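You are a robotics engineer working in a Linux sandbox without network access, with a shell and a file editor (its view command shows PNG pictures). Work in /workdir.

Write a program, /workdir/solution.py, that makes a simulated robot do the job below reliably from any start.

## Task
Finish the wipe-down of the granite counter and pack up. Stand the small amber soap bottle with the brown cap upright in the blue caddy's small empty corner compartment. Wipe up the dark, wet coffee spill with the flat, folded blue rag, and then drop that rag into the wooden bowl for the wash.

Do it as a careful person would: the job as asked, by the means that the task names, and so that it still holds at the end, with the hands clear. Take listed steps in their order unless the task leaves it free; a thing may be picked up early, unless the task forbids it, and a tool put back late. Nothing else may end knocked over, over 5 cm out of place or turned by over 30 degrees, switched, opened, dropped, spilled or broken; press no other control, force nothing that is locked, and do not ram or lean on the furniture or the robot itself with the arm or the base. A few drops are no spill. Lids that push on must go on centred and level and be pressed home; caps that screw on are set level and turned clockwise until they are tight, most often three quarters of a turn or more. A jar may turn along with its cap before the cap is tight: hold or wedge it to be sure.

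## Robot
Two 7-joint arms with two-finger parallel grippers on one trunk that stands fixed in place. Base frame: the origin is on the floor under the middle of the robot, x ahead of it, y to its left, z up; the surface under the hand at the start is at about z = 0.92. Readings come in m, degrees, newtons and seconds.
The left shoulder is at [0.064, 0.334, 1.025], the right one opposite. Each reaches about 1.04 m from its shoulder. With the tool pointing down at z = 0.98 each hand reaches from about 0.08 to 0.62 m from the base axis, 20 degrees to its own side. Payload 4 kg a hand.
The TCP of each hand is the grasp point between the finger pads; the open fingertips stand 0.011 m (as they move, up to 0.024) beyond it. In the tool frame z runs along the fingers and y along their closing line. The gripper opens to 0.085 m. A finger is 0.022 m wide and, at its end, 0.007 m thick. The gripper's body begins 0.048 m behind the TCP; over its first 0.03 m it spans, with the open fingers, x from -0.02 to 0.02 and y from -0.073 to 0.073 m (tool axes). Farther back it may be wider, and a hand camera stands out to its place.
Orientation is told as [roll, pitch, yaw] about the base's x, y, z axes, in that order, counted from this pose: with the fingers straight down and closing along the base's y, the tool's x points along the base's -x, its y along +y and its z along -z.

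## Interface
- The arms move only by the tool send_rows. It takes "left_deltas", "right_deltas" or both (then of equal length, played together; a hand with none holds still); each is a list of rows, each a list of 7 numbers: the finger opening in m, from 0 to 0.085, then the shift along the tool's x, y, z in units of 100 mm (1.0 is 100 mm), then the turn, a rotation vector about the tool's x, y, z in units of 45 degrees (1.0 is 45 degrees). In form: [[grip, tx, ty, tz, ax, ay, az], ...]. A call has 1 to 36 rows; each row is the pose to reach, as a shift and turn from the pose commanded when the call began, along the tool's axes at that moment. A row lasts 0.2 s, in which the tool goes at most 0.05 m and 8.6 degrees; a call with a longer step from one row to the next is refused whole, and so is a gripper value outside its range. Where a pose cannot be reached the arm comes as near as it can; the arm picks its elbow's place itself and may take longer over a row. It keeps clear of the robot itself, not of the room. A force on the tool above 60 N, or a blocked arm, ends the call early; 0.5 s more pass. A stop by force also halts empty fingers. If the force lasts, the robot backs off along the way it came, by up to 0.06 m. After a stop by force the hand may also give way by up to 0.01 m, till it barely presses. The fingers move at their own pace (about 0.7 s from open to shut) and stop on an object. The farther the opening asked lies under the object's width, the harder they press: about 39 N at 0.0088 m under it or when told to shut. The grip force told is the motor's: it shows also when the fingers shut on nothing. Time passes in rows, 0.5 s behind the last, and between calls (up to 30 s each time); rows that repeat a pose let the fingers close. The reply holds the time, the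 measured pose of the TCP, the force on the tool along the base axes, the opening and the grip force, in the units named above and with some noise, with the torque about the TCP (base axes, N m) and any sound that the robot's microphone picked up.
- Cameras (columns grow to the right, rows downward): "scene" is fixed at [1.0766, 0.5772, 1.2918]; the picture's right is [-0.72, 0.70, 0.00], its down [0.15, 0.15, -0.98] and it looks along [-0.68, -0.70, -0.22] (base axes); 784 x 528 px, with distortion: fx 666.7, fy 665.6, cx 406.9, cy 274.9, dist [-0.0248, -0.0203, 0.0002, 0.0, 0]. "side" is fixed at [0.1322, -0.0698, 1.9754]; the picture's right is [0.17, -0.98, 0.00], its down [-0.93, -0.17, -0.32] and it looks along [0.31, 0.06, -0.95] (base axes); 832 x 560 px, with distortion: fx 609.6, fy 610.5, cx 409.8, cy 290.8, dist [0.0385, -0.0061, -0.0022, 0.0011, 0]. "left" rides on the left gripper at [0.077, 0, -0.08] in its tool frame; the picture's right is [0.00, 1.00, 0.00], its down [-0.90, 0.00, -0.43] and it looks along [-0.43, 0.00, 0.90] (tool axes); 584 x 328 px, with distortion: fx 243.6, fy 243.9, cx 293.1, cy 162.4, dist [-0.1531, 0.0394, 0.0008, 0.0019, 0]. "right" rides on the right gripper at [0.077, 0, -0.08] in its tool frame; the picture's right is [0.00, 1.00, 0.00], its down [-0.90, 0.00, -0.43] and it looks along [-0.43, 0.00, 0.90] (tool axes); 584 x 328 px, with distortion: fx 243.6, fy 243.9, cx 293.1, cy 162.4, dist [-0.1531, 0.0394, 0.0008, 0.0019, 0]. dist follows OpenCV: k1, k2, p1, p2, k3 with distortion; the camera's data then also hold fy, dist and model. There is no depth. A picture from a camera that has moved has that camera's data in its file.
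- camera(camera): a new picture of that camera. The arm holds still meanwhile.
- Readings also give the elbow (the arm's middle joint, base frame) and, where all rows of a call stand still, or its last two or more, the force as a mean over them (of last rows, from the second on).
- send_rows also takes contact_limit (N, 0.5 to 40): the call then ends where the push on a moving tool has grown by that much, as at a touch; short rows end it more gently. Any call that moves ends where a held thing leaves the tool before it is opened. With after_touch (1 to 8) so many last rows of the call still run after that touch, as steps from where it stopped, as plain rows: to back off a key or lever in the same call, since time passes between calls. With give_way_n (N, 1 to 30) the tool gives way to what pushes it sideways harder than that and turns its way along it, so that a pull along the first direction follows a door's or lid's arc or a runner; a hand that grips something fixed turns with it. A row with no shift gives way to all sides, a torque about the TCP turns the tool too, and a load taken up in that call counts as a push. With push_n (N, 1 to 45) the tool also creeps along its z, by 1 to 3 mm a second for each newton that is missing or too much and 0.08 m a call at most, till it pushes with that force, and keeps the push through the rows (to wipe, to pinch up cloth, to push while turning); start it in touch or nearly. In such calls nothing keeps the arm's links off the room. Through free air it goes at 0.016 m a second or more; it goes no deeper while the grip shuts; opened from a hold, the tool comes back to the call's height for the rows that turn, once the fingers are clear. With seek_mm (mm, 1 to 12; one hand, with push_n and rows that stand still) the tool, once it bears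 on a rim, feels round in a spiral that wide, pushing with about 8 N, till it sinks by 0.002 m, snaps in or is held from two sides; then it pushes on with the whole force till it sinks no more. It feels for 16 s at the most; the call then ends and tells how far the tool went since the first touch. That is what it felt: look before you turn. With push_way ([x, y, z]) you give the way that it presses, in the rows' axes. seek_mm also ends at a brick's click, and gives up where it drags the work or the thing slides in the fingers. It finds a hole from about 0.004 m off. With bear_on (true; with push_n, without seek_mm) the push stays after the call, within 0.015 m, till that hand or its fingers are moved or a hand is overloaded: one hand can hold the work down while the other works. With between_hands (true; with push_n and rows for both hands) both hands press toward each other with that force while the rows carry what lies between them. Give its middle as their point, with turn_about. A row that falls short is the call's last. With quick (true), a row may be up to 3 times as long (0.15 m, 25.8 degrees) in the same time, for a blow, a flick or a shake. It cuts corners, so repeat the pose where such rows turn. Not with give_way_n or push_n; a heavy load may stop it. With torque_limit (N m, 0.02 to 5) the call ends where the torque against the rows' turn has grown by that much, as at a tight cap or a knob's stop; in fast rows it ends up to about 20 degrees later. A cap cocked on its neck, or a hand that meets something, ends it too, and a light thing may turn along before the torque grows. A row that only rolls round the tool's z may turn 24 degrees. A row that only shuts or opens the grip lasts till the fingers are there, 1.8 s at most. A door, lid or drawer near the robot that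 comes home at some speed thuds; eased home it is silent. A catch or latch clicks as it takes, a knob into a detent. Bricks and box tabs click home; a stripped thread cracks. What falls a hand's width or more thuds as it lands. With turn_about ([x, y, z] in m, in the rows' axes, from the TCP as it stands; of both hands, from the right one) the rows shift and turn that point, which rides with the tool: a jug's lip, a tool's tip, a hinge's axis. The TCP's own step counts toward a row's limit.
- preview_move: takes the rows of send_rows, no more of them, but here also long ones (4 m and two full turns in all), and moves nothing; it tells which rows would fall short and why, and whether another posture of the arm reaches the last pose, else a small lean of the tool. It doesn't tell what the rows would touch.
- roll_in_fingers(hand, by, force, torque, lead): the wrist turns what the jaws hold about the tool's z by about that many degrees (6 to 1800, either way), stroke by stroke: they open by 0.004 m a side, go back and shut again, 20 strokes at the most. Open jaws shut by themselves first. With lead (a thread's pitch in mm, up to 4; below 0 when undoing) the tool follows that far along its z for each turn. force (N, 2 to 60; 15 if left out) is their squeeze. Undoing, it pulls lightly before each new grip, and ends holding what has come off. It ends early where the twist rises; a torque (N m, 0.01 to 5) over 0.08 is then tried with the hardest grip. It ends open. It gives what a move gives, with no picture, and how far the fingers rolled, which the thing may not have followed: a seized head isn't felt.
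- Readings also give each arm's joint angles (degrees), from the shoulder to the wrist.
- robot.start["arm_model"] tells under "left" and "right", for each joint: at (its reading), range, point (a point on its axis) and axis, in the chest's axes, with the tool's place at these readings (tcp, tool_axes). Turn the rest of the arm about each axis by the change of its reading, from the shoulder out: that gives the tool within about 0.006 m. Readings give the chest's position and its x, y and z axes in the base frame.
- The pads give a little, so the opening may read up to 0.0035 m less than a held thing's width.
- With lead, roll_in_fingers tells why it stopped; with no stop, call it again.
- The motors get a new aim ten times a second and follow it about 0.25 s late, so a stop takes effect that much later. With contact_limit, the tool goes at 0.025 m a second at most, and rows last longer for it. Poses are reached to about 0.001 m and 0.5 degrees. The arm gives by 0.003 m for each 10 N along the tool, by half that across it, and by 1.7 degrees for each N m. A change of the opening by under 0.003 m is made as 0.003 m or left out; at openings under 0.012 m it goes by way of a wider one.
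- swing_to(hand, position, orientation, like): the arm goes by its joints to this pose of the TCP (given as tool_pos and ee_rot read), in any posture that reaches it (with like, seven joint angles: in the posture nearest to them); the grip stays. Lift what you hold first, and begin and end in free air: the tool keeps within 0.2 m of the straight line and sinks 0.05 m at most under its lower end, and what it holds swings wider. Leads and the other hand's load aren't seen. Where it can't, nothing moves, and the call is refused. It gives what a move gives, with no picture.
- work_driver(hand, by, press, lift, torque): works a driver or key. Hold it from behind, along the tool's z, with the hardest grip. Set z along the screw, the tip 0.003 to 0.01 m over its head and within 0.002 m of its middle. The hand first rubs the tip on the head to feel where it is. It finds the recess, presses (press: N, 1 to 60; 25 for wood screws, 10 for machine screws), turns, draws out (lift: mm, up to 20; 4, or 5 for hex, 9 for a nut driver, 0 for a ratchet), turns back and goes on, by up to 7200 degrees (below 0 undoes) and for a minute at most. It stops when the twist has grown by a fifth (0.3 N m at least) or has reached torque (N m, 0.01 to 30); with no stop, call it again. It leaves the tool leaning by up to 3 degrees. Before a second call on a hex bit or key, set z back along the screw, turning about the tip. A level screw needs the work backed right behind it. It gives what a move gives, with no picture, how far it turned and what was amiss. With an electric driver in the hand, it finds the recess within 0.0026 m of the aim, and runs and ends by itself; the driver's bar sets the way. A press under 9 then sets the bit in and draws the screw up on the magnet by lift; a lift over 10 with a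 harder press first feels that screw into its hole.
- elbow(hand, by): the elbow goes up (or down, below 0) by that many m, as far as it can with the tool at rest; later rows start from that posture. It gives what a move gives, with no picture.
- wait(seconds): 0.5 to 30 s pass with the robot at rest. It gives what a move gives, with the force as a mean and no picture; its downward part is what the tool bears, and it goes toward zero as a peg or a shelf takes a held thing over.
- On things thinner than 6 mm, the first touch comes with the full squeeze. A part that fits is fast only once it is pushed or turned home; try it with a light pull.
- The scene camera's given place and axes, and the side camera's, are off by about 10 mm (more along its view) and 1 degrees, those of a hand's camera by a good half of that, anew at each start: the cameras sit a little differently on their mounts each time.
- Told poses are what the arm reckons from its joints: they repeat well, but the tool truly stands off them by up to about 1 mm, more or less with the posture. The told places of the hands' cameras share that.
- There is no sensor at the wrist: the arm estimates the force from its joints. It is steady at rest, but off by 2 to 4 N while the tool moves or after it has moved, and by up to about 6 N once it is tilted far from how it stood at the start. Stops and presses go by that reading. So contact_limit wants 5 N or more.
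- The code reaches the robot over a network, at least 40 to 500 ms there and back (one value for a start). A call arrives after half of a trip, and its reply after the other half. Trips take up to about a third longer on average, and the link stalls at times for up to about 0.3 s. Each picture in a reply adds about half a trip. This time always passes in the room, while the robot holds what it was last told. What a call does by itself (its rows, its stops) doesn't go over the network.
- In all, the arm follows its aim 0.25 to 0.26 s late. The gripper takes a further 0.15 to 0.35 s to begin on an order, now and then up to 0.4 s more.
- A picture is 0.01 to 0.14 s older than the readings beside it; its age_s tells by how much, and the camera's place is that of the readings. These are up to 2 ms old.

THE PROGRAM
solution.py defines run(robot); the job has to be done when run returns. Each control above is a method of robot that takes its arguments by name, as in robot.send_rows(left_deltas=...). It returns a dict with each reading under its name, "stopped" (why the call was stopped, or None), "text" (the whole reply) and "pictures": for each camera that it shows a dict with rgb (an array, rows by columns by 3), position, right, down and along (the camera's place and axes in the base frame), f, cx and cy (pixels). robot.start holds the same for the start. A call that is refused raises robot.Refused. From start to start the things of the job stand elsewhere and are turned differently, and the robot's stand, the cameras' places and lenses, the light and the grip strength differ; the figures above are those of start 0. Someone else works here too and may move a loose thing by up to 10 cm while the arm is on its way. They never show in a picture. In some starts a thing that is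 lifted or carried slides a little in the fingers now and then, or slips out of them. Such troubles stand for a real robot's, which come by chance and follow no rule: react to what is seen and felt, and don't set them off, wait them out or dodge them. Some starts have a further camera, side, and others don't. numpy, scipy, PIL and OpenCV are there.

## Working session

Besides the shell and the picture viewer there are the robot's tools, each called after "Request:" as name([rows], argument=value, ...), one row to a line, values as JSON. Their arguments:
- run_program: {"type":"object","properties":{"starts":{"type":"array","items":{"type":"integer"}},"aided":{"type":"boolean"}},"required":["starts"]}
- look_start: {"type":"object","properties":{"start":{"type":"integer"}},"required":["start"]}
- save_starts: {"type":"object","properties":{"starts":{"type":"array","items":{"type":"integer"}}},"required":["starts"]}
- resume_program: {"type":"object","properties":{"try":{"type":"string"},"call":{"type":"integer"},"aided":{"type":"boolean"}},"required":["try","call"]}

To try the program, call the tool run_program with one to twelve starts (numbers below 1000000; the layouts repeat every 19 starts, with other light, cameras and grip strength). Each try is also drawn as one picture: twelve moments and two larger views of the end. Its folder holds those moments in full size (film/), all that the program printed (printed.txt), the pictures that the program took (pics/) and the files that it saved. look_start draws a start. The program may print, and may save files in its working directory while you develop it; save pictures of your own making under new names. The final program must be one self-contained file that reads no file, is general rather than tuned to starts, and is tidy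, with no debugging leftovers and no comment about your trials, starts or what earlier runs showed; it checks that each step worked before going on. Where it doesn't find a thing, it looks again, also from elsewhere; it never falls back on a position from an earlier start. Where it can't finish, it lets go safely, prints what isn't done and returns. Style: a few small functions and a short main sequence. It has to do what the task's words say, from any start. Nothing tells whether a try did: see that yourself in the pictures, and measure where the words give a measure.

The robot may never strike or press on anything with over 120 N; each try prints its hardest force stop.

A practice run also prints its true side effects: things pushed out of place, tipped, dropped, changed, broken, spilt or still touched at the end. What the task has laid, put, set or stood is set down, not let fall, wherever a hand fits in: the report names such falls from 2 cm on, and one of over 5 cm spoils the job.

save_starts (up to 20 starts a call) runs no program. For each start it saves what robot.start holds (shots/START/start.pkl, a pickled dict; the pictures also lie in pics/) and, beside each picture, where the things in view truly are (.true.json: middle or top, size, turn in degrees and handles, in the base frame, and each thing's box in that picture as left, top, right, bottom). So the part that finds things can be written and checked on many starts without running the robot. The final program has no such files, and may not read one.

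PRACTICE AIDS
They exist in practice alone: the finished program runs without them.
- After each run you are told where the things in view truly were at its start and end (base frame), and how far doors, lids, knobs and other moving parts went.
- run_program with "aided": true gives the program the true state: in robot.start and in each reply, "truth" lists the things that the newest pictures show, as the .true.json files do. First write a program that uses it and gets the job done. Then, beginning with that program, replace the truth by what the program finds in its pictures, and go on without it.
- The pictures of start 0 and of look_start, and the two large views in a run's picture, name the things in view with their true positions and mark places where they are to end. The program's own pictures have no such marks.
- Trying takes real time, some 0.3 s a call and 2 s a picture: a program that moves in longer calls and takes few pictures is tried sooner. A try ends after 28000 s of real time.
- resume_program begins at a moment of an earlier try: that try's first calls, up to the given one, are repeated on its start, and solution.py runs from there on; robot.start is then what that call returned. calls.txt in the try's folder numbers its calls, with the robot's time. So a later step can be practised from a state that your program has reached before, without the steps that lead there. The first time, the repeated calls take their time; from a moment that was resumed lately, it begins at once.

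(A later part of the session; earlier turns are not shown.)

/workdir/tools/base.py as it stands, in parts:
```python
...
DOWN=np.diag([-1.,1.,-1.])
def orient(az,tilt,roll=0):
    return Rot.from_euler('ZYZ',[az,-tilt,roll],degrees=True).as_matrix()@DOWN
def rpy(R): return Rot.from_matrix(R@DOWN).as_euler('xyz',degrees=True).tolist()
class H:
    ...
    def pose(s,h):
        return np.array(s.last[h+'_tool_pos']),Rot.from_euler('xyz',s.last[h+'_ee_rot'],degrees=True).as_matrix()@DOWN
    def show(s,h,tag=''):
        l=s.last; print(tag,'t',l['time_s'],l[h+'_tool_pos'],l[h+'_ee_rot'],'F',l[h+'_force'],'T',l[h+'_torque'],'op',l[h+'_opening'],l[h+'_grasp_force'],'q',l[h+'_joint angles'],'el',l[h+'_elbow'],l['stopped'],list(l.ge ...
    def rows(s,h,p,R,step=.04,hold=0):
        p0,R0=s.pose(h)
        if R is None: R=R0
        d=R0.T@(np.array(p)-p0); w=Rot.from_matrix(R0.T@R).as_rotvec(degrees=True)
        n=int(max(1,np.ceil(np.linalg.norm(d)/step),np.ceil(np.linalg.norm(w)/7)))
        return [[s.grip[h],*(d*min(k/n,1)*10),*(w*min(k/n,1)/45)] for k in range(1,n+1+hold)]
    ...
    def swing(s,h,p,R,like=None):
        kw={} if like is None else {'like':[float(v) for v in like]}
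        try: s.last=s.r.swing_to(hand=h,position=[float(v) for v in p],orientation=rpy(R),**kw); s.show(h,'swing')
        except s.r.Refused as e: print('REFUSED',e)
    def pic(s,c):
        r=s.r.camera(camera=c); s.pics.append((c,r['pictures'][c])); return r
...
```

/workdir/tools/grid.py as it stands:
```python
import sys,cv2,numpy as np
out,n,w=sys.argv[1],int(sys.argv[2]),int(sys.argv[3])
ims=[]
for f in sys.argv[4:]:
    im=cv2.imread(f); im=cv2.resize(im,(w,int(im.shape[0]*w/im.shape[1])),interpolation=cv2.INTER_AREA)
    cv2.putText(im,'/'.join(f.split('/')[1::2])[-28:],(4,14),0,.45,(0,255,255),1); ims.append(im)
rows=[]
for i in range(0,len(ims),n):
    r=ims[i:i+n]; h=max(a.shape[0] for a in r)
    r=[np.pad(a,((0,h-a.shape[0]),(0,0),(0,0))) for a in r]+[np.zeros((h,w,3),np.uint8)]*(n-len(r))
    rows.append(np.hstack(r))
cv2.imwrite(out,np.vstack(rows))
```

View /workdir/out/g.png

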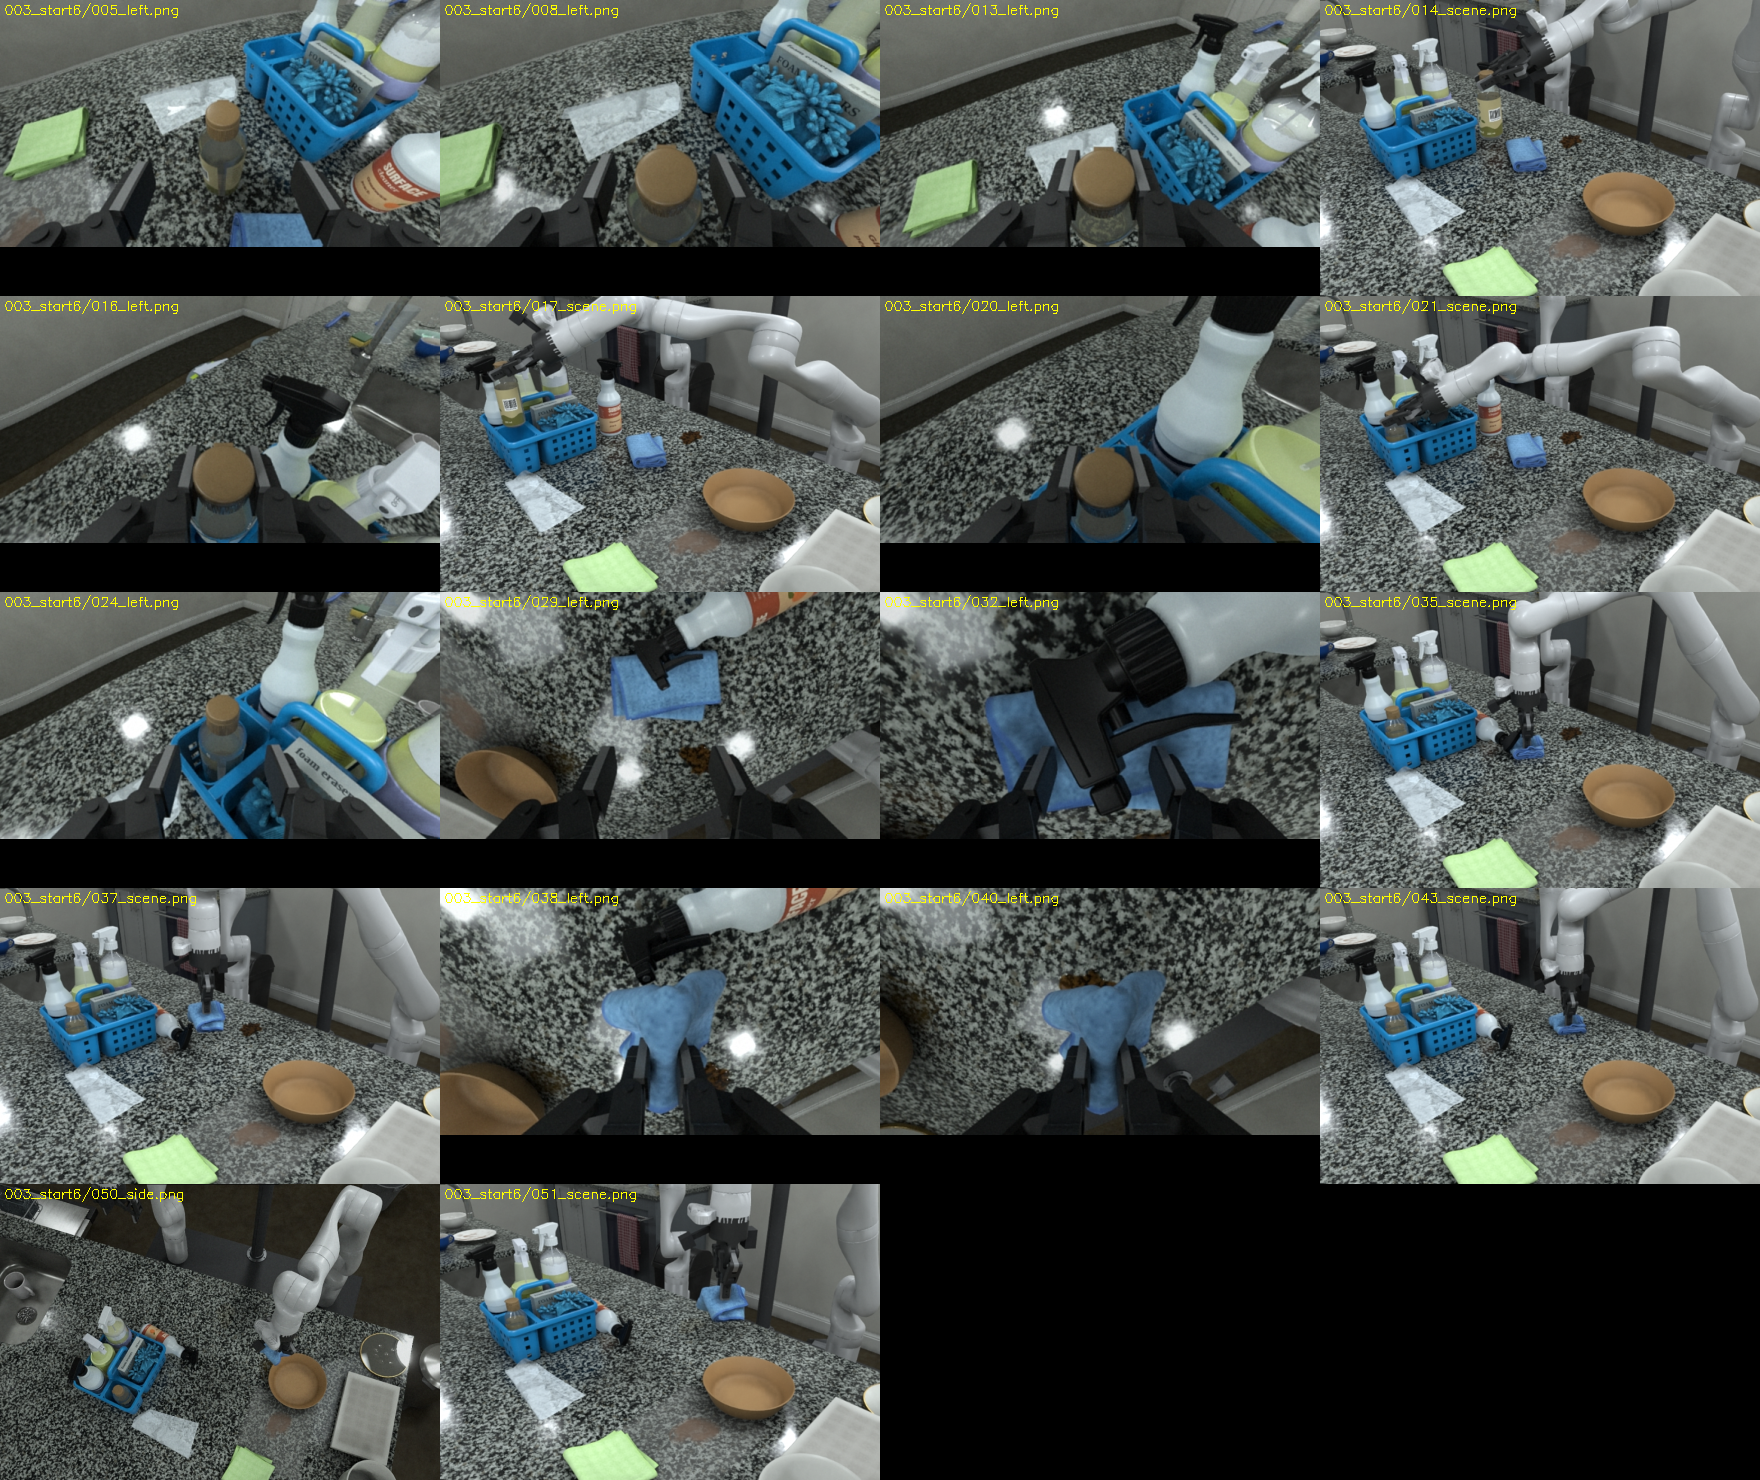

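```bash
cd /workdir
cat > tools/kin.py <<'E'
import numpy as np
from scipy.spatial.transform import Rotation as Rot
class Arm:
    def __init__(s,start,hand):
        m=start['arm_model'][hand]; A=np.array(start['chest axes']).T; c=np.array(start['chest position'])
        s.q0=np.radians(m['at']); s.lim=np.radians(m['range'])
        s.pts=np.vstack([m['point'],m['tcp']])@A.T+c
        s.ax=np.array(m['axis'])@A.T; s.ax/=np.linalg.norm(s.ax,axis=1)[:,None]
        s.R=Rot.from_matrix(A@np.array(m['tool_axes']).T).as_matrix()
    def fk(s,q):
        n=len(q); R=np.tile(np.eye(3),(n,1,1)); P=[np.tile(s.pts[0],(n,1))]; A=[]
        for j in range(7):
            A.append(R@s.ax[j]); R=R@Rot.from_rotvec((q[:,j]-s.q0[j])[:,None]*s.ax[j]).as_matrix()
            P.append(P[-1]+R@(s.pts[j+1]-s.pts[j]))
        return np.stack(P,1),np.stack(A,1),R@s.R
    def step(s,q,p,R,W=np.ones(7),bias=None):
        P,A,Rc=s.fk(q)
        J=np.concatenate([np.cross(A,P[:,7:]-P[:,:7]),.3*A],2).transpose(0,2,1)
        e=np.concatenate([p-P[:,7],.3*Rot.from_matrix(R@Rc.transpose(0,2,1)).as_rotvec()],1)
        Jw=J*W; Ji=Jw.transpose(0,2,1)@np.linalg.inv(Jw@J.transpose(0,2,1)+1e-4*np.eye(6))
        d=(Ji@e[:,:,None])[:,:,0]
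        if bias is not None: d+=bias-(Ji@J@bias[:,:,None])[:,:,0]
        return np.clip(q+d,s.lim[:,0],s.lim[:,1]),np.linalg.norm(e,axis=1)
E
cat > tools/chk.py <<'E'
import sys,re,pickle,numpy as np
sys.path.insert(0,'tools'); from kin import *; from base import DOWN
run=sys.argv[1]; st=int(run.split('start')[1])%19; hand=sys.argv[2]
a=Arm(pickle.load(open(f'shots/{st}/start.pkl','rb')),hand)
prev=None
for l in open(run+'/printed.txt'):
    m=re.match(r'(\w+) t [\d.]+ (\[.*?\]) (\[.*?\]) .* q (\[.*?\]) el (\[.*?\])',l)
    if not m: continue
    p,e,q,el=[np.array(eval(x)) for x in m.groups()[1:]]; R=Rot.from_euler('xyz',e,degrees=True).as_matrix()@DOWN
    P,_,Rc=a.fk(np.radians(q)[None])
    if np.linalg.norm(P[0,7]-p)>.02: continue
    if prev and m.group(1)=='move':
        p0,R0,q0=prev; qq=np.radians(q0)[None]; w=Rot.from_matrix(R@R0.T).as_rotvec()
        for t in np.r_[np.linspace(0,1,40),1,1]: qq,err=a.step(qq,(p0+t*(p-p0))[None],(Rot.from_rotvec(w*t).as_matrix()@R0)[None])
        print('fkerr',np.round(P[0,7]-p,4),'dist %.2f'%np.linalg.norm(p-p0),'dq',np.round(np.degrees(qq[0])-q,1),'del',np.round(a.fk(qq)[0][0,3]-el,3))
    elif m.group(1)=='swing': print('swing',q)
    prev=p,R,q
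E
python3 tools/chk.py runs/003_start6 left; python3 tools/chk.py runs/002_start1 left; python3 tools/grid.py out/g.png 4 400 runs/003_start6/film/0[4-7]*; ls runs/003_start6/film
```

```text
swing [-28.9  18.4 -76.9 111.4 -77.7 -23.4  86.7]
fkerr [0.0003 0.0001 0.0003] dist 0.08 dq [ 0.1 -0.1  0.1  0.1  0.1  0.  -0.2] del [-0.001 -0.     0.   ]
fkerr [0.0005 0.0002 0.0004] dist 0.08 dq [-0.  -0.1  0.2  0.1  0.1  0.3 -0.2] del [-0.001 -0.     0.001]
fkerr [ 0.0003 -0.0002  0.0003] dist 0.12 dq [-0.4  0.5 -1.1  0.1  0.6 -0.9 -0.1] del [ 0.003  0.002 -0.002]
fkerr [ 0.0002  0.0002 -0.0001] dist 0.24 dq [-0.   0.2 -0.6 -0.   0.6 -0.3 -0.1] del [ 0.001 -0.    -0.001]
fkerr [-0.0007 -0.0007 -0.0005] dist 0.12 dq [-0.1  0.1 -0.3 -0.1  0.1 -0.1  0.2] del [ 0.001  0.    -0.001]
fkerr [ 0.0002 -0.     -0.0005] dist 0.08 dq [-0.3  0.4 -0.9  0.   0.4 -0.5  0.2] del [ 0.002  0.001 -0.002]
fkerr [ 0.0001 -0.0004  0.    ] dist 0.23 dq [-0.1 -0.1  0.1  0.  -0.3  0.2  0.2] del [-0.001 -0.     0.001]
swing [41.  38.3  4.8 41.7 -3.1 99.8 -0.9]
fkerr [-0.0002 -0.0009  0.0003] dist 0.13 dq [-0.8  0.  -1.5 -0.   1.  -0.  -0.7] del [0.002 0.003 0.001]
fkerr [-0.0006 -0.0004 -0.0001] dist 0.02 dq [ 0.   0.   0.2 -0.  -0.1 -0.   0.1] del [ 0.    -0.001  0.001]
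fkerr [ 0.0003 -0.0005 -0.    ] dist 0.09 dq [ 0.2 -0.1  0.5  0.1 -0.3 -0.   0.2] del [-0.    -0.001  0.001]
fkerr [-0.0004 -0.0001 -0.0006] dist 0.15 dq [ 0.5 -0.   0.8 -0.  -0.2  0.1  0.1] del [-0.001 -0.001 -0.   ]
fkerr [-0.0001 -0.0008  0.0001] dist 0.09 dq [ 0.3 -0.   0.6  0.  -0.3  0.1  0.3] del [-0.001 -0.    -0.   ]
fkerr [-0.0004 -0.0005  0.    ] dist 0.03 dq [ 0.1 -0.   0.2  0.   0.  -0.   0. ] del [-0.001 -0.    -0.   ]
fkerr [ 0.     -0.0002  0.0005] dist 0.06 dq [ 0.2  0.   0.3  0.1 -0.1 -0.1  0.1] del [-0.    -0.     0.001]
fkerr [-0.0001 -0.0002  0.0005] dist 0.04 dq [ 0.1  0.1  0.2  0.  -0.1 -0.   0.1] del [ 0. -0.  0.]
fkerr [ 0.     -0.0001 -0.0002] dist 0.06 dq [ 0.2 -0.   0.4 -0.  -0.2  0.1  0.1] del [-0.    -0.001 -0.   ]
fkerr [-0.0001 -0.0003  0.0003] dist 0.34 dq [ 0.8  0.   1.4  0.1 -0.4 -0.   0.4] del [-0.001 -0.002  0.001]
swing [37.5  1.  16.3 84.7 -8.4 50.  11.7]
fkerr [-0.0005 -0.0006  0.0007] dist 0.25 dq [ 0.7  0.   1.4  0.1 -1.3  0.1  0.8] del [-0.001 -0.001  0.   ]
fkerr [-0.0002 -0.0007  0.0001] dist 0.13 dq [ 0.  -0.   0.1  0.1 -0.6 -0.1  0.4] del [-0.  0.  0.]
00_0s.png
01_9s.png
02_19s.png
03_23s.png
04_29s.png
05_42s.png
06_49s.png
07_51s.png
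08_58s.png
09_58s.png
10_68s.png
11_68s.png
```

```bash
cd /workdir; cat > tools/t1.py <<'E'
import sys,re,pickle,numpy as np
sys.path.insert(0,'tools'); from kin import *; from base import *
np.set_printoptions(precision=3,suppress=True,linewidth=170)
a=Arm(pickle.load(open('shots/6/start.pkl','rb')),'left')
l=[l for l in open('runs/003_start6/printed.txt') if l.startswith('move t 34.2')][0]
qa=np.radians(eval(re.search(r' q (\[.*?\])',l).group(1))); qb=np.radians([41.,38.3,4.8,41.7,-3.1,99.8,-0.9])
print(a.fk(qa+np.linspace(0,1,7)[:,None]*(qb-qa))[0][:,7])
for hand,s in (('left',1),('right',-1)):
    a=Arm(pickle.load(open('shots/6/start.pkl','rb')),hand)
    for p,az,t in (([.38,.36*s,1.33],-25*s,40),([.45,.18*s,1.33],-25*s,35),([.72,.17*s,1.33],-10*s,60)):
        q=np.radians([[15,0,0,70,0,70,-10.]])
        for i in range(60): q,e=a.step(q,np.array([p]),orient(az,t,180)[None])
        print(hand,p,np.degrees(q[0]).round(),e,a.fk(q)[0][0,3])
E
python3 tools/t1.py
```

```text
[[ 0.599 -0.     1.2  ]
 [ 0.639 -0.071  1.268]
 [ 0.621 -0.142  1.287]
 [ 0.569 -0.191  1.245]
 [ 0.522 -0.189  1.164]
 [ 0.503 -0.128  1.098]
 [ 0.502 -0.034  1.1  ]]
left [0.38, 0.36, 1.33] [  1. -17.  22.  80. -21.  87.  42.] [0.] [-0.062  0.339  1.428]
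left [0.45, 0.18, 1.33] [16. -5. -2. 69. -5. 82.  7.] [0.] [0.023 0.346 1.444]
left [0.72, 0.17, 1.33] [16. 14.  0. 67.  8. 40. -9.] [0.] [0.159 0.307 1.433]
right [0.38, -0.36, 1.33] [  2. -17.  22.  80. -21.  87.  42.] [0.] [-0.062 -0.339  1.428]
right [0.45, -0.18, 1.33] [16. -5. -2. 69. -5. 82.  7.] [0.] [ 0.023 -0.346  1.444]
right [0.72, -0.17, 1.33] [16. 14.  0. 66.  8. 40. -9.] [0.] [ 0.159 -0.307  1.433]
```

```bash
cd /workdir; cat > tools/t2.py <<'E'
import sys,re,pickle,numpy as np
sys.path.insert(0,'tools'); from kin import *; from base import *
np.set_printoptions(precision=3,suppress=True,linewidth=170)
for st in range(19):
  out=[]
  for hand,s in (('left',1),('right',-1)):
    a=Arm(pickle.load(open(f'shots/{st}/start.pkl','rb')),hand)
    qh=np.radians([-10,-10,0,80,0,65,-5.])
    P,_,R=a.fk(a.q0+np.linspace(0,1,21)[:,None]*(qh-a.q0))
    t=P[:,7]; out.append((round(t[:,2].min()-t[0,2],3),round(t[t[:,2]<1.25,0].max(),3)))
    if st==0: print(t[-1],R[-1,:,2],R[-1,:,0],rpy(R[-1]))
  print(st,*[tuple(map(float,o)) for o in out],end='; ')
E
python3 tools/t2.py
```

```text
[0.495 0.405 1.328] [ 0.697  0.123 -0.707] [0.679 0.208 0.705] [4.980506305809657, 44.7919132290353, -162.96881657812065]
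[ 0.495 -0.406  1.328] [ 0.696 -0.123 -0.707] [ 0.679 -0.208  0.704] [-4.968746984693037, 44.783740474051086, 162.93265629776388]
0 (0.0, 0.427) (-0.025, 0.496); 1 (0.0, 0.475) (0.0, 0.423); 2 (0.0, 0.417) (0.0, 0.483); 3 (0.0, 0.437) (0.0, 0.479); 4 (0.0, 0.486) (0.0, 0.489); 5 (0.0, 0.47) (0.0, 0.435); 6 (0.0, 0.47) (0.0, 0.48); 7 (0.0, 0.49) (0.0, 0.449); 8 (0.0, 0.454) (0.0, 0.443); 9 (0.0, 0.482) (0.0, 0.491); 10 (0.0, 0.525) (0.0, 0.427); 11 (0.0, 0.475) (0.0, 0.445); 12 (0.0, 0.468) (0.0, 0.452); 13 (0.0, 0.52) (0.0, 0.4); 14 (0.0, 0.478) (0.0, 0.377); 15 (0.0, 0.451) (0.0, 0.372); 16 (0.0, 0.492) (0.0, 0.448); 17 (0.0, 0.472) (0.0, 0.421); 18 (0.0, 0.448) (0.0, 0.475); 
```

```bash
cd /workdir; cat > tools/e3.py <<'E'
def run(robot):
    h=H(robot); log=open('log.txt','w'); h.show=lambda hh,tag='':print(tag,hh,h.last[hh+'_tool_pos'],h.last[hh+'_ee_rot'],h.last[hh+'_joint angles'],h.last['stopped'],file=log,flush=True)
    h.pics=[(c,p) for c,p in robot.start['pictures'].items()]
    S={'left':1,'right':-1}
    def both(f):
        r={k:h.rows(k,*f(k,s)) for k,s in S.items()}; n=max(map(len,r.values()))
        h.last=robot.send_rows(**{k+'_deltas':[[float(x) for x in w] for w in v+v[-1:]*(n-len(v))] for k,v in r.items()}); h.show('left'); h.show('right')
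    both(lambda k,s:(h.pose(k)[0]+[0,0,.07],None))
    for k,s in S.items(): h.swing(k,[.36,.42*s,1.34],orient(-10*s,40,180),like=[0,-20,20,85,-15,85,30])
    for c in robot.start['pictures']: h.pic(c)
    for p,az,t in (([.42,.17,1.33],-25,35),([.70,.17,1.33],-10,55)):
        both(lambda k,s:(np.array(p)*[1,s,1],orient(az*s,t,180)))
        h.pic('left'); h.pic('right')
    both(lambda k,s:([.36,.42*s,1.34],orient(-10*s,40,180)))
    pickle.dump(h.pics,open('views.pkl','wb'))
E
cat tools/base.py tools/e3.py > solution.py
```

```text
(no output)
```

Request:
run_program(starts=[0,3,7,10,13])

```text
start 0: the program ran to its end; ended at 24 s after 14 calls; force stops 0; side effects: none; picture: runs/004_start0/film.png
truly, at the start (base frame, m): soap bottle middle [0.688, -0.143, 0.99], turned 82.0 degrees; small caddy well top [0.766, -0.313, 0.924], turned 174.0 degrees; microfibre rag middle [0.502, -0.134, 0.929], its own corners [[0.495, -0.07, 0.942], [0.563, -0.096, 0.935], [0.566, -0.096, 0.931], [0.493, -0.072, 0.938]], 20% lying open; wooden bowl middle [0.308, 0.146, 0.946], turned -119.0 degrees; surface spray nozzle middle [0.473, -0.261, 1.131], turned to -0.0 degrees (shut -90.0, open 0.0); surface spray trigger middle [0.478, -0.273, 1.103], turned to -0.0 degrees (shut 0.0, open 17.0); surface spray head middle [0.488, -0.293, 1.039], turned -66.0 degrees; surface spray bottle middle [0.49, -0.298, 1.011], turned -66.0 degrees; refill spray head middle [0.599, -0.397, 1.121], turned -176.0 degrees; refill spray bottle middle [0.594, -0.397, 1.094], turned -176.0 degrees; refill spray trigger middle [0.621, -0.395, 1.167], turned to -0.0 degrees (shut 0.0, open 17.0); refill spray nozzle middle [0.634, -0.394, 1.195], turned to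 -0.0 degrees (shut -90.0, open 0.0); box flap middle [0.644, -0.328, 1.056], turned to -0.0 degrees (shut 0.0, open 170.0); baking soda can middle [0.6, -0.399, 0.973], turned 170.0 degrees; degreaser spray nozzle middle [0.684, -0.375, 1.166], turned to -90.0 degrees (shut -90.0, open 0.0); eraser box middle [0.644, -0.328, 0.989], turned 174.0 degrees
truly, at the end (base frame, m): soap bottle middle [0.688, -0.143, 0.99], turned 82.0 degrees; small caddy well top [0.766, -0.313, 0.924], turned 174.0 degrees; microfibre rag middle [0.502, -0.134, 0.929], its own corners [[0.495, -0.07, 0.942], [0.563, -0.096, 0.935], [0.566, -0.096, 0.931], [0.493, -0.072, 0.938]], 20% lying open; wooden bowl middle [0.308, 0.146, 0.946], turned -119.0 degrees; surface spray nozzle middle [0.473, -0.261, 1.131], turned to -0.0 degrees (shut -90.0, open 0.0); refill spray head middle [0.599, -0.397, 1.121], turned -176.0 degrees; surface spray head middle [0.488, -0.293, 1.039], turned -66.0 degrees; surface spray trigger middle [0.478, -0.273, 1.103], turned to -0.0 degrees (shut 0.0, open 17.0); refill spray nozzle middle [0.634, -0.394, 1.195], turned to -0.0 degrees (shut -90.0, open 0.0); refill spray trigger middle [0.621, -0.395, 1.167], turned to -0.0 degrees (shut 0.0, open 17.0); refill spray bottle middle [0.594, -0.397, 1.094], turned -176.0 degrees; degreaser spray head middle [0.676, -0.408, 1.058], turned -104.0 degrees; degreaser spray nozzle middle [0.684, -0.375, 1.166], turned to -90.0 degrees (shut -90.0, open 0.0); degreaser spray trigger middle [0.681, -0.387, 1.139], turned to -0.0 degrees (shut 0.0, open 17.0); surface spray bottle middle [0.49, -0.298, 1.011], turned -66.0 degrees; box flap middle [0.644, -0.328, 1.056], turned to -0.0 degrees (shut 0.0, open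 170.0)
truly, parts that move: surface spray nozzle turns from -90 (shut) to 0 (open) degrees: -0 at the start, -0 to -0 on the way, -0 at the end; surface spray trigger turns from 0 (shut) to 17 (open) degrees: -0 at the start, -0 to -0 on the way, -0 at the end; refill spray trigger turns from 0 (shut) to 17 (open) degrees: -0 at the start, -0 to -0 on the way, -0 at the end; refill spray nozzle turns from -90 (shut) to 0 (open) degrees: -0 at the start, -0 to -0 on the way, -0 at the end; box flap turns from 0 (shut) to 170 (open) degrees: -0 at the start, -0 to -0 on the way, -0 at the end; degreaser spray nozzle turns from -90 (shut) to 0 (open) degrees: -90 at the start, -90 to -90 on the way, -90 at the end; degreaser spray trigger turns from 0 (shut) to 17 (open) degrees: -0 at the start, -0 to -0 on the way, -0 at the end; flip lid turns from 0 (shut) to 150 (open) degrees: -0 at the start, -0 to -0 on the way, -0 at the end

start 3: the program ran to its end; ended at 25 s after 14 calls; force stops 0; side effects: none; picture: runs/004_start3/film.png
truly, at the start (base frame, m): soap bottle middle [0.938, 0.164, 0.99], turned -9.0 degrees; small caddy well top [0.534, 0.213, 0.924], turned -6.0 degrees; microfibre rag middle [0.798, 0.034, 0.929], its own corners [[0.805, -0.03, 0.942], [0.736, -0.004, 0.935], [0.734, -0.004, 0.931], [0.807, -0.028, 0.938]], 20% lying open; wooden bowl middle [0.894, -0.234, 0.946], turned -36.0 degrees; window spray nozzle middle [0.496, 0.314, 1.166], turned to -0.0 degrees (shut -90.0, open 0.0); window spray trigger middle [0.511, 0.315, 1.137], turned to -0.0 degrees (shut 0.0, open 17.0); window spray head middle [0.54, 0.317, 1.061], turned 4.0 degrees; microfibre rag middle [0.453, -0.232, 0.927], its own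 corners [[0.521, -0.201, 0.933], [0.512, -0.174, 0.929], [0.519, -0.174, 0.923], [0.517, -0.188, 0.935]], 26% lying open; degreaser spray nozzle middle [0.616, 0.275, 1.166], turned to -90.0 degrees (shut -90.0, open 0.0); degreaser spray trigger middle [0.619, 0.287, 1.139], turned to -0.0 degrees (shut 0.0, open 17.0); used dryer sheet middle [0.485, 0.061, 0.925], its own corners [[0.453, -0.053, 0.933], [0.544, -0.035, 0.92], [0.506, 0.143, 0.955], [0.525, 0.133, 0.932]], 62% lying open; window spray bottle middle [0.548, 0.318, 1.032], turned 4.0 degrees; degreaser spray head middle [0.624, 0.308, 1.058], turned 76.0 degrees; refill spray nozzle middle [0.666, 0.294, 1.195], turned to -0.0 degrees (shut -90.0, open 0.0); box flap middle [0.656, 0.228, 1.056], turned to -0.0 degrees (shut 0.0, open 170.0); refill spray trigger middle [0.678, 0.295, 1.167], turned to -0.0 degrees (shut 0.0, open 17.0)
truly, at the end (base frame, m): soap bottle middle [0.938, 0.164, 0.99], turned -9.0 degrees; small caddy well top [0.534, 0.213, 0.924], turned -6.0 degrees; microfibre rag middle [0.798, 0.034, 0.929], its own corners [[0.805, -0.03, 0.942], [0.736, -0.004, 0.935], [0.734, -0.004, 0.931], [0.807, -0.028, 0.938]], 20% lying open; wooden bowl middle [0.894, -0.234, 0.946], turned -36.0 degrees; window spray nozzle middle [0.496, 0.314, 1.166], turned to -0.0 degrees (shut -90.0, open 0.0); window spray trigger middle [0.511, 0.315, 1.137], turned to -0.0 degrees (shut 0.0, open 17.0); window spray head middle [0.54, 0.317, 1.061], turned 4.0 degrees; degreaser spray nozzle middle [0.616, 0.275, 1.166], turned to -90.0 degrees (shut -90.0, open 0.0); degreaser spray head middle [0.624, 0.308, 1.058], turned 76.0 degrees; degreaser spray trigger middle [0.619, 0.287, 1.139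], turned to -0.0 degrees (shut 0.0, open 17.0); refill spray nozzle middle [0.666, 0.294, 1.195], turned to -0.0 degrees (shut -90.0, open 0.0); refill spray trigger middle [0.678, 0.295, 1.167], turned to -0.0 degrees (shut 0.0, open 17.0); window spray bottle middle [0.548, 0.318, 1.032], turned 4.0 degrees; refill spray head middle [0.701, 0.296, 1.121], turned 4.0 degrees; countertop bin middle [0.515, -0.555, 0.995], turned 0.0 degrees; degreaser spray bottle middle [0.625, 0.313, 1.031], turned 76.0 degrees
truly, parts that move: window spray nozzle turns from -90 (shut) to 0 (open) degrees: -0 at the start, -0 to -0 on the way, -0 at the end; window spray trigger turns from 0 (shut) to 17 (open) degrees: -0 at the start, -0 to -0 on the way, -0 at the end; degreaser spray nozzle turns from -90 (shut) to 0 (open) degrees: -90 at the start, -90 to -90 on the way, -90 at the end; degreaser spray trigger turns from 0 (shut) to 17 (open) degrees: -0 at the start, -0 to -0 on the way, -0 at the end; refill spray nozzle turns from -90 (shut) to 0 (open) degrees: -0 at the start, -0 to -0 on the way, -0 at the end; box flap turns from 0 (shut) to 170 (open) degrees: -0 at the start, -0 to -0 on the way, -0 at the end; refill spray trigger turns from 0 (shut) to 17 (open) degrees: -0 at the start, -0 to -0 on the way, -0 at the end; surface spray nozzle turns from -90 (shut) to 0 (open) degrees: -0 at the start, -0 to -0 on the way, -0 at the end

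start 7: the program ran to its end; ended at 25 s after 14 calls; force stops 0; side effects: none; picture: runs/004_start7/film.png
truly, at the start (base frame, m): soap bottle middle [0.902, 0.196, 0.99], turned 12.0 degrees; small caddy well top [0.534, 0.213, 0.924], turned -6.0 degrees; microfibre rag middle [0.798, 0.034, 0.929], its own corners [[0.805, -0.03, 0.942], [0.736, -0.004, 0.935], [0.734, -0.004, 0.931], [0.807, -0.028, 0.938]], 20% lying open; wooden bowl middle [0.868, -0.281, 0.946], turned 10.0 degrees; window spray nozzle middle [0.496, 0.314, 1.166], turned to -0.0 degrees (shut -90.0, open 0.0); window spray trigger middle [0.511, 0.315, 1.137], turned to -0.0 degrees (shut 0.0, open 17.0); window spray head middle [0.54, 0.317, 1.061], turned 4.0 degrees; degreaser spray nozzle middle [0.616, 0.275, 1.166], turned to -90.0 degrees (shut -90.0, open 0.0); degreaser spray trigger middle [0.619, 0.287, 1.139], turned to -0.0 degrees (shut 0.0, open 17.0); window spray bottle middle [0.548, 0.318, 1.032], turned 4.0 degrees; degreaser spray head middle [0.624, 0.308, 1.058], turned 76.0 degrees; box flap middle [0.656, 0.228, 1.056], turned to -0.0 degrees (shut 0.0, open 170.0); refill spray nozzle middle [0.666, 0.294, 1.195], turned to -0.0 degrees (shut -90.0, open 0.0); used dryer sheet middle [0.485, 0.061, 0.925], its own corners [[0.453, -0.053, 0.933], [0.544, -0.035, 0.92], [0.506, 0.143, 0.955], [0.525, 0.133, 0.932]], 62% lying open; refill spray trigger middle [0.678, 0.295, 1.167], turned to -0.0 degrees (shut 0.0, open 17.0); cleaning caddy middle [0.621, 0.257, 1.002], turned -6.0 degrees
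truly, at the end (base frame, m): soap bottle middle [0.902, 0.196, 0.99], turned 12.0 degrees; small caddy well top [0.534, 0.213, 0.924], turned -6.0 degrees; microfibre rag middle [0.798, 0.034, 0.929], its own corners [[0.805, -0.03, 0.942], [0.736, -0.004, 0.935], [0.734, -0.004, 0.931], [0.807, -0.028, 0.938]], 20% lying open; wooden bowl middle [0.868, -0.281, 0.946], turned 10.0 degrees; window spray nozzle middle [0.496, 0.314, 1.166], turned to -0.0 degrees (shut -90.0, open 0.0); window spray trigger middle [0.511, 0.315, 1.137], turned to -0.0 degrees (shut 0.0, open 17.0); window spray head middle [0.54, 0.317, 1.061], turned 4.0 degrees; degreaser spray nozzle middle [0.616, 0.275, 1.166], turned to -90.0 degrees (shut -90.0, open 0.0); degreaser spray head middle [0.624, 0.308, 1.058], turned 76.0 degrees; degreaser spray trigger middle [0.619, 0.287, 1.139], turned to -0.0 degrees (shut 0.0, open 17.0); refill spray nozzle middle [0.666, 0.294, 1.195], turned to -0.0 degrees (shut -90.0, open 0.0); refill spray trigger middle [0.678, 0.295, 1.167], turned to -0.0 degrees (shut 0.0, open 17.0); window spray bottle middle [0.548, 0.318, 1.032], turned 4.0 degrees; refill spray head middle [0.701, 0.296, 1.121], turned 4.0 degrees; countertop bin middle [0.515, -0.555, 0.995], turned 0.0 degrees; degreaser spray bottle middle [0.625, 0.313, 1.031], turned 76.0 degrees
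truly, parts that move: window spray nozzle turns from -90 (shut) to 0 (open) degrees: -0 at the start, -0 to -0 on the way, -0 at the end; window spray trigger turns from 0 (shut) to 17 (open) degrees: -0 at the start, -0 to -0 on the way, -0 at the end; degreaser spray nozzle turns from -90 (shut) to 0 (open) degrees: -90 at the start, -90 to -90 on the way, -90 at the end; degreaser spray trigger turns from 0 (shut) to 17 (open) degrees: -0 at the start, -0 to -0 on the way, -0 at the end; box flap turns from 0 (shut) to 170 (open) degrees: -0 at the start, -0 to -0 on the way, -0 at the end; refill spray nozzle turns from -90 (shut) to 0 (open) degrees: -0 at the start, -0 to -0 on the way, -0 at the end; refill spray trigger turns from 0 (shut) to 17 (open) degrees: -0 at the start, -0 to -0 on the way, -0 at the end; surface spray nozzle turns from -90 (shut) to 0 (open) degrees: -0 at the start, -0 to -0 on the way, -0 at the end

start 10: the program ran to its end; ended at 26 s after 14 calls; force stops 0; side effects: none; picture: runs/004_start10/film.png
truly, at the start (base frame, m): soap bottle middle [0.393, -0.287, 0.99], turned -5.0 degrees; small caddy well top [0.766, -0.313, 0.924], turned 174.0 degrees; microfibre rag middle [0.502, -0.134, 0.929], its own corners [[0.495, -0.07, 0.942], [0.563, -0.096, 0.935], [0.566, -0.096, 0.931], [0.493, -0.072, 0.938]], 20% lying open; wooden bowl middle [0.376, 0.164, 0.946], turned -92.0 degrees; flip lid middle [0.393, -0.287, 1.067], turned to -0.0 degrees (shut 0.0, open 150.0); surface spray nozzle middle [0.473, -0.261, 1.131], turned to -0.0 degrees (shut -90.0, open 0.0); cap middle [0.393, -0.287, 1.055], turned -5.0 degrees; surface spray trigger middle [0.478, -0.273, 1.103], turned to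 -0.0 degrees (shut 0.0, open 17.0); surface spray head middle [0.488, -0.293, 1.039], turned -66.0 degrees; surface spray bottle middle [0.49, -0.298, 1.011], turned -66.0 degrees; refill spray head middle [0.599, -0.397, 1.121], turned -176.0 degrees; refill spray trigger middle [0.621, -0.395, 1.167], turned to -0.0 degrees (shut 0.0, open 17.0); refill spray bottle middle [0.594, -0.397, 1.094], turned -176.0 degrees; refill spray nozzle middle [0.634, -0.394, 1.195], turned to -0.0 degrees (shut -90.0, open 0.0); box flap middle [0.644, -0.328, 1.056], turned to -0.0 degrees (shut 0.0, open 170.0); degreaser spray nozzle middle [0.684, -0.375, 1.166], turned to -90.0 degrees (shut -90.0, open 0.0)
truly, at the end (base frame, m): soap bottle middle [0.393, -0.287, 0.99], turned -5.0 degrees; small caddy well top [0.766, -0.313, 0.924], turned 174.0 degrees; microfibre rag middle [0.502, -0.134, 0.929], its own corners [[0.495, -0.07, 0.942], [0.563, -0.096, 0.935], [0.566, -0.096, 0.931], [0.493, -0.072, 0.938]], 20% lying open; wooden bowl middle [0.376, 0.164, 0.946], turned -92.0 degrees; refill spray head middle [0.599, -0.397, 1.121], turned -176.0 degrees; surface spray nozzle middle [0.473, -0.261, 1.131], turned to -0.0 degrees (shut -90.0, open 0.0); surface spray head middle [0.488, -0.293, 1.039], turned -66.0 degrees; surface spray trigger middle [0.478, -0.273, 1.103], turned to -0.0 degrees (shut 0.0, open 17.0); flip lid middle [0.393, -0.287, 1.067], turned to -0.0 degrees (shut 0.0, open 150.0); refill spray nozzle middle [0.634, -0.394, 1.195], turned to -0.0 degrees (shut -90.0, open 0.0); refill spray trigger middle [0.621, -0.395, 1.167], turned to -0.0 degrees (shut 0.0, open 17.0); cap middle [0.393, -0.287, 1.055], turned -5.0 degrees; refill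 spray bottle middle [0.594, -0.397, 1.094], turned -176.0 degrees; degreaser spray head middle [0.676, -0.408, 1.058], turned -104.0 degrees; degreaser spray nozzle middle [0.684, -0.375, 1.166], turned to -90.0 degrees (shut -90.0, open 0.0); degreaser spray trigger middle [0.681, -0.387, 1.139], turned to -0.0 degrees (shut 0.0, open 17.0)
truly, parts that move: flip lid turns from 0 (shut) to 150 (open) degrees: -0 at the start, -0 to -0 on the way, -0 at the end; surface spray nozzle turns from -90 (shut) to 0 (open) degrees: -0 at the start, -0 to -0 on the way, -0 at the end; surface spray trigger turns from 0 (shut) to 17 (open) degrees: -0 at the start, -0 to -0 on the way, -0 at the end; refill spray trigger turns from 0 (shut) to 17 (open) degrees: -0 at the start, -0 to -0 on the way, -0 at the end; refill spray nozzle turns from -90 (shut) to 0 (open) degrees: -0 at the start, -0 to -0 on the way, -0 at the end; box flap turns from 0 (shut) to 170 (open) degrees: -0 at the start, -0 to -0 on the way, -0 at the end; degreaser spray nozzle turns from -90 (shut) to 0 (open) degrees: -90 at the start, -90 to -90 on the way, -90 at the end; degreaser spray trigger turns from 0 (shut) to 17 (open) degrees: -0 at the start, -0 to -0 on the way, -0 at the end

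start 13: the program ran to its end; ended at 30 s after 14 calls; force stops 0; side effects: none; picture: runs/004_start13/film.png
truly, at the start (base frame, m): soap bottle middle [0.436, -0.288, 0.99], turned -30.0 degrees; small caddy well top [0.766, -0.213, 0.924], turned 174.0 degrees; microfibre rag middle [0.502, -0.034, 0.929], its own corners [[0.495, 0.03, 0.942], [0.564, 0.004, 0.935], [0.566, 0.004, 0.931], [0.493, 0.028, 0.938]], 20% lying open; wooden bowl middle [0.476, 0.215, 0.946], turned 74.0 degrees; flip lid middle [0.436, -0.288, 1.067], turned to -0.0 degrees (shut 0.0, open 150.0); cap middle [0.436, -0.288, 1.055], turned -30.0 degrees; surface spray head middle [0.488, -0.193, 1.039], turned -66.0 degrees; surface spray nozzle middle [0.473, -0.161, 1.131], turned to -0.0 degrees (shut -90.0, open 0.0); surface spray trigger middle [0.478, -0.173, 1.103], turned to -0.0 degrees (shut 0.0, open 17.0); refill spray head middle [0.599, -0.297, 1.121], turned -176.0 degrees; refill spray trigger middle [0.621, -0.295, 1.167], turned to -0.0 degrees (shut 0.0, open 17.0); refill spray nozzle middle [0.634, -0.294, 1.195], turned to -0.0 degrees (shut -90.0, open 0.0); surface spray bottle middle [0.49, -0.198, 1.011], turned -66.0 degrees; refill spray bottle middle [0.594, -0.297, 1.094], turned -176.0 degrees; degreaser spray head middle [0.676, -0.308, 1.058], turned -104.0 degrees; degreaser spray nozzle middle [0.684, -0.275, 1.166], turned to -90.0 degrees (shut -90.0, open 0.0)
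truly, at the end (base frame, m): soap bottle middle [0.436, -0.288, 0.99], turned -30.0 degrees; small caddy well top [0.766, -0.213, 0.924], turned 174.0 degrees; microfibre rag middle [0.502, -0.034, 0.929], its own corners [[0.495, 0.03, 0.942], [0.564, 0.004, 0.935], [0.566, 0.004, 0.931], [0.493, 0.028, 0.938]], 20% lying open; wooden bowl middle [0.476, 0.215, 0.946], turned 74.0 degrees; refill spray head middle [0.599, -0.297, 1.121], turned -176.0 degrees; flip lid middle [0.436, -0.288, 1.067], turned to -0.0 degrees (shut 0.0, open 150.0); cap middle [0.436, -0.288, 1.055], turned -30.0 degrees; refill spray nozzle middle [0.634, -0.294, 1.195], turned to -0.0 degrees (shut -90.0, open 0.0); refill spray trigger middle [0.621, -0.295, 1.167], turned to -0.0 degrees (shut 0.0, open 17.0); surface spray head middle [0.488, -0.193, 1.039], turned -66.0 degrees; surface spray nozzle middle [0.473, -0.161, 1.131], turned to -0.0 degrees (shut -90.0, open 0.0); surface spray trigger middle [0.478, -0.173, 1.103], turned to -0.0 degrees (shut 0.0, open 17.0); refill spray bottle middle [0.594, -0.297, 1.094], turned -176.0 degrees; degreaser spray head middle [0.676, -0.308, 1.058], turned -104.0 degrees; degreaser spray nozzle middle [0.684, -0.275, 1.166], turned to -90.0 degrees (shut -90.0, open 0.0); degreaser spray trigger middle [0.681, -0.287, 1.139], turned to -0.0 degrees (shut 0.0, open 17.0)
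truly, parts that move: flip lid turns from 0 (shut) to 150 (open) degrees: -0 at the start, -0 to -0 on the way, -0 at the end; surface spray nozzle turns from -90 (shut) to 0 (open) degrees: -0 at the start, -0 to -0 on the way, -0 at the end; surface spray trigger turns from 0 (shut) to 17 (open) degrees: -0 at the start, -0 to -0 on the way, -0 at the end; refill spray trigger turns from 0 (shut) to 17 (open) degrees: -0 at the start, -0 to -0 on the way, -0 at the end; refill spray nozzle turns from -90 (shut) to 0 (open) degrees: -0 at the start, -0 to -0 on the way, -0 at the end; degreaser spray nozzle turns from -90 (shut) to 0 (open) degrees: -90 at the start, -90 to -90 on the way, -90 at the end; degreaser spray trigger turns from 0 (shut) to 17 (open) degrees: -0 at the start, -0 to -0 on the way, -0 at the end; window spray nozzle turns from -90 (shut) to 0 (open) degrees: -0 at the start, -0 to -0 on the way, -0 at the end
```

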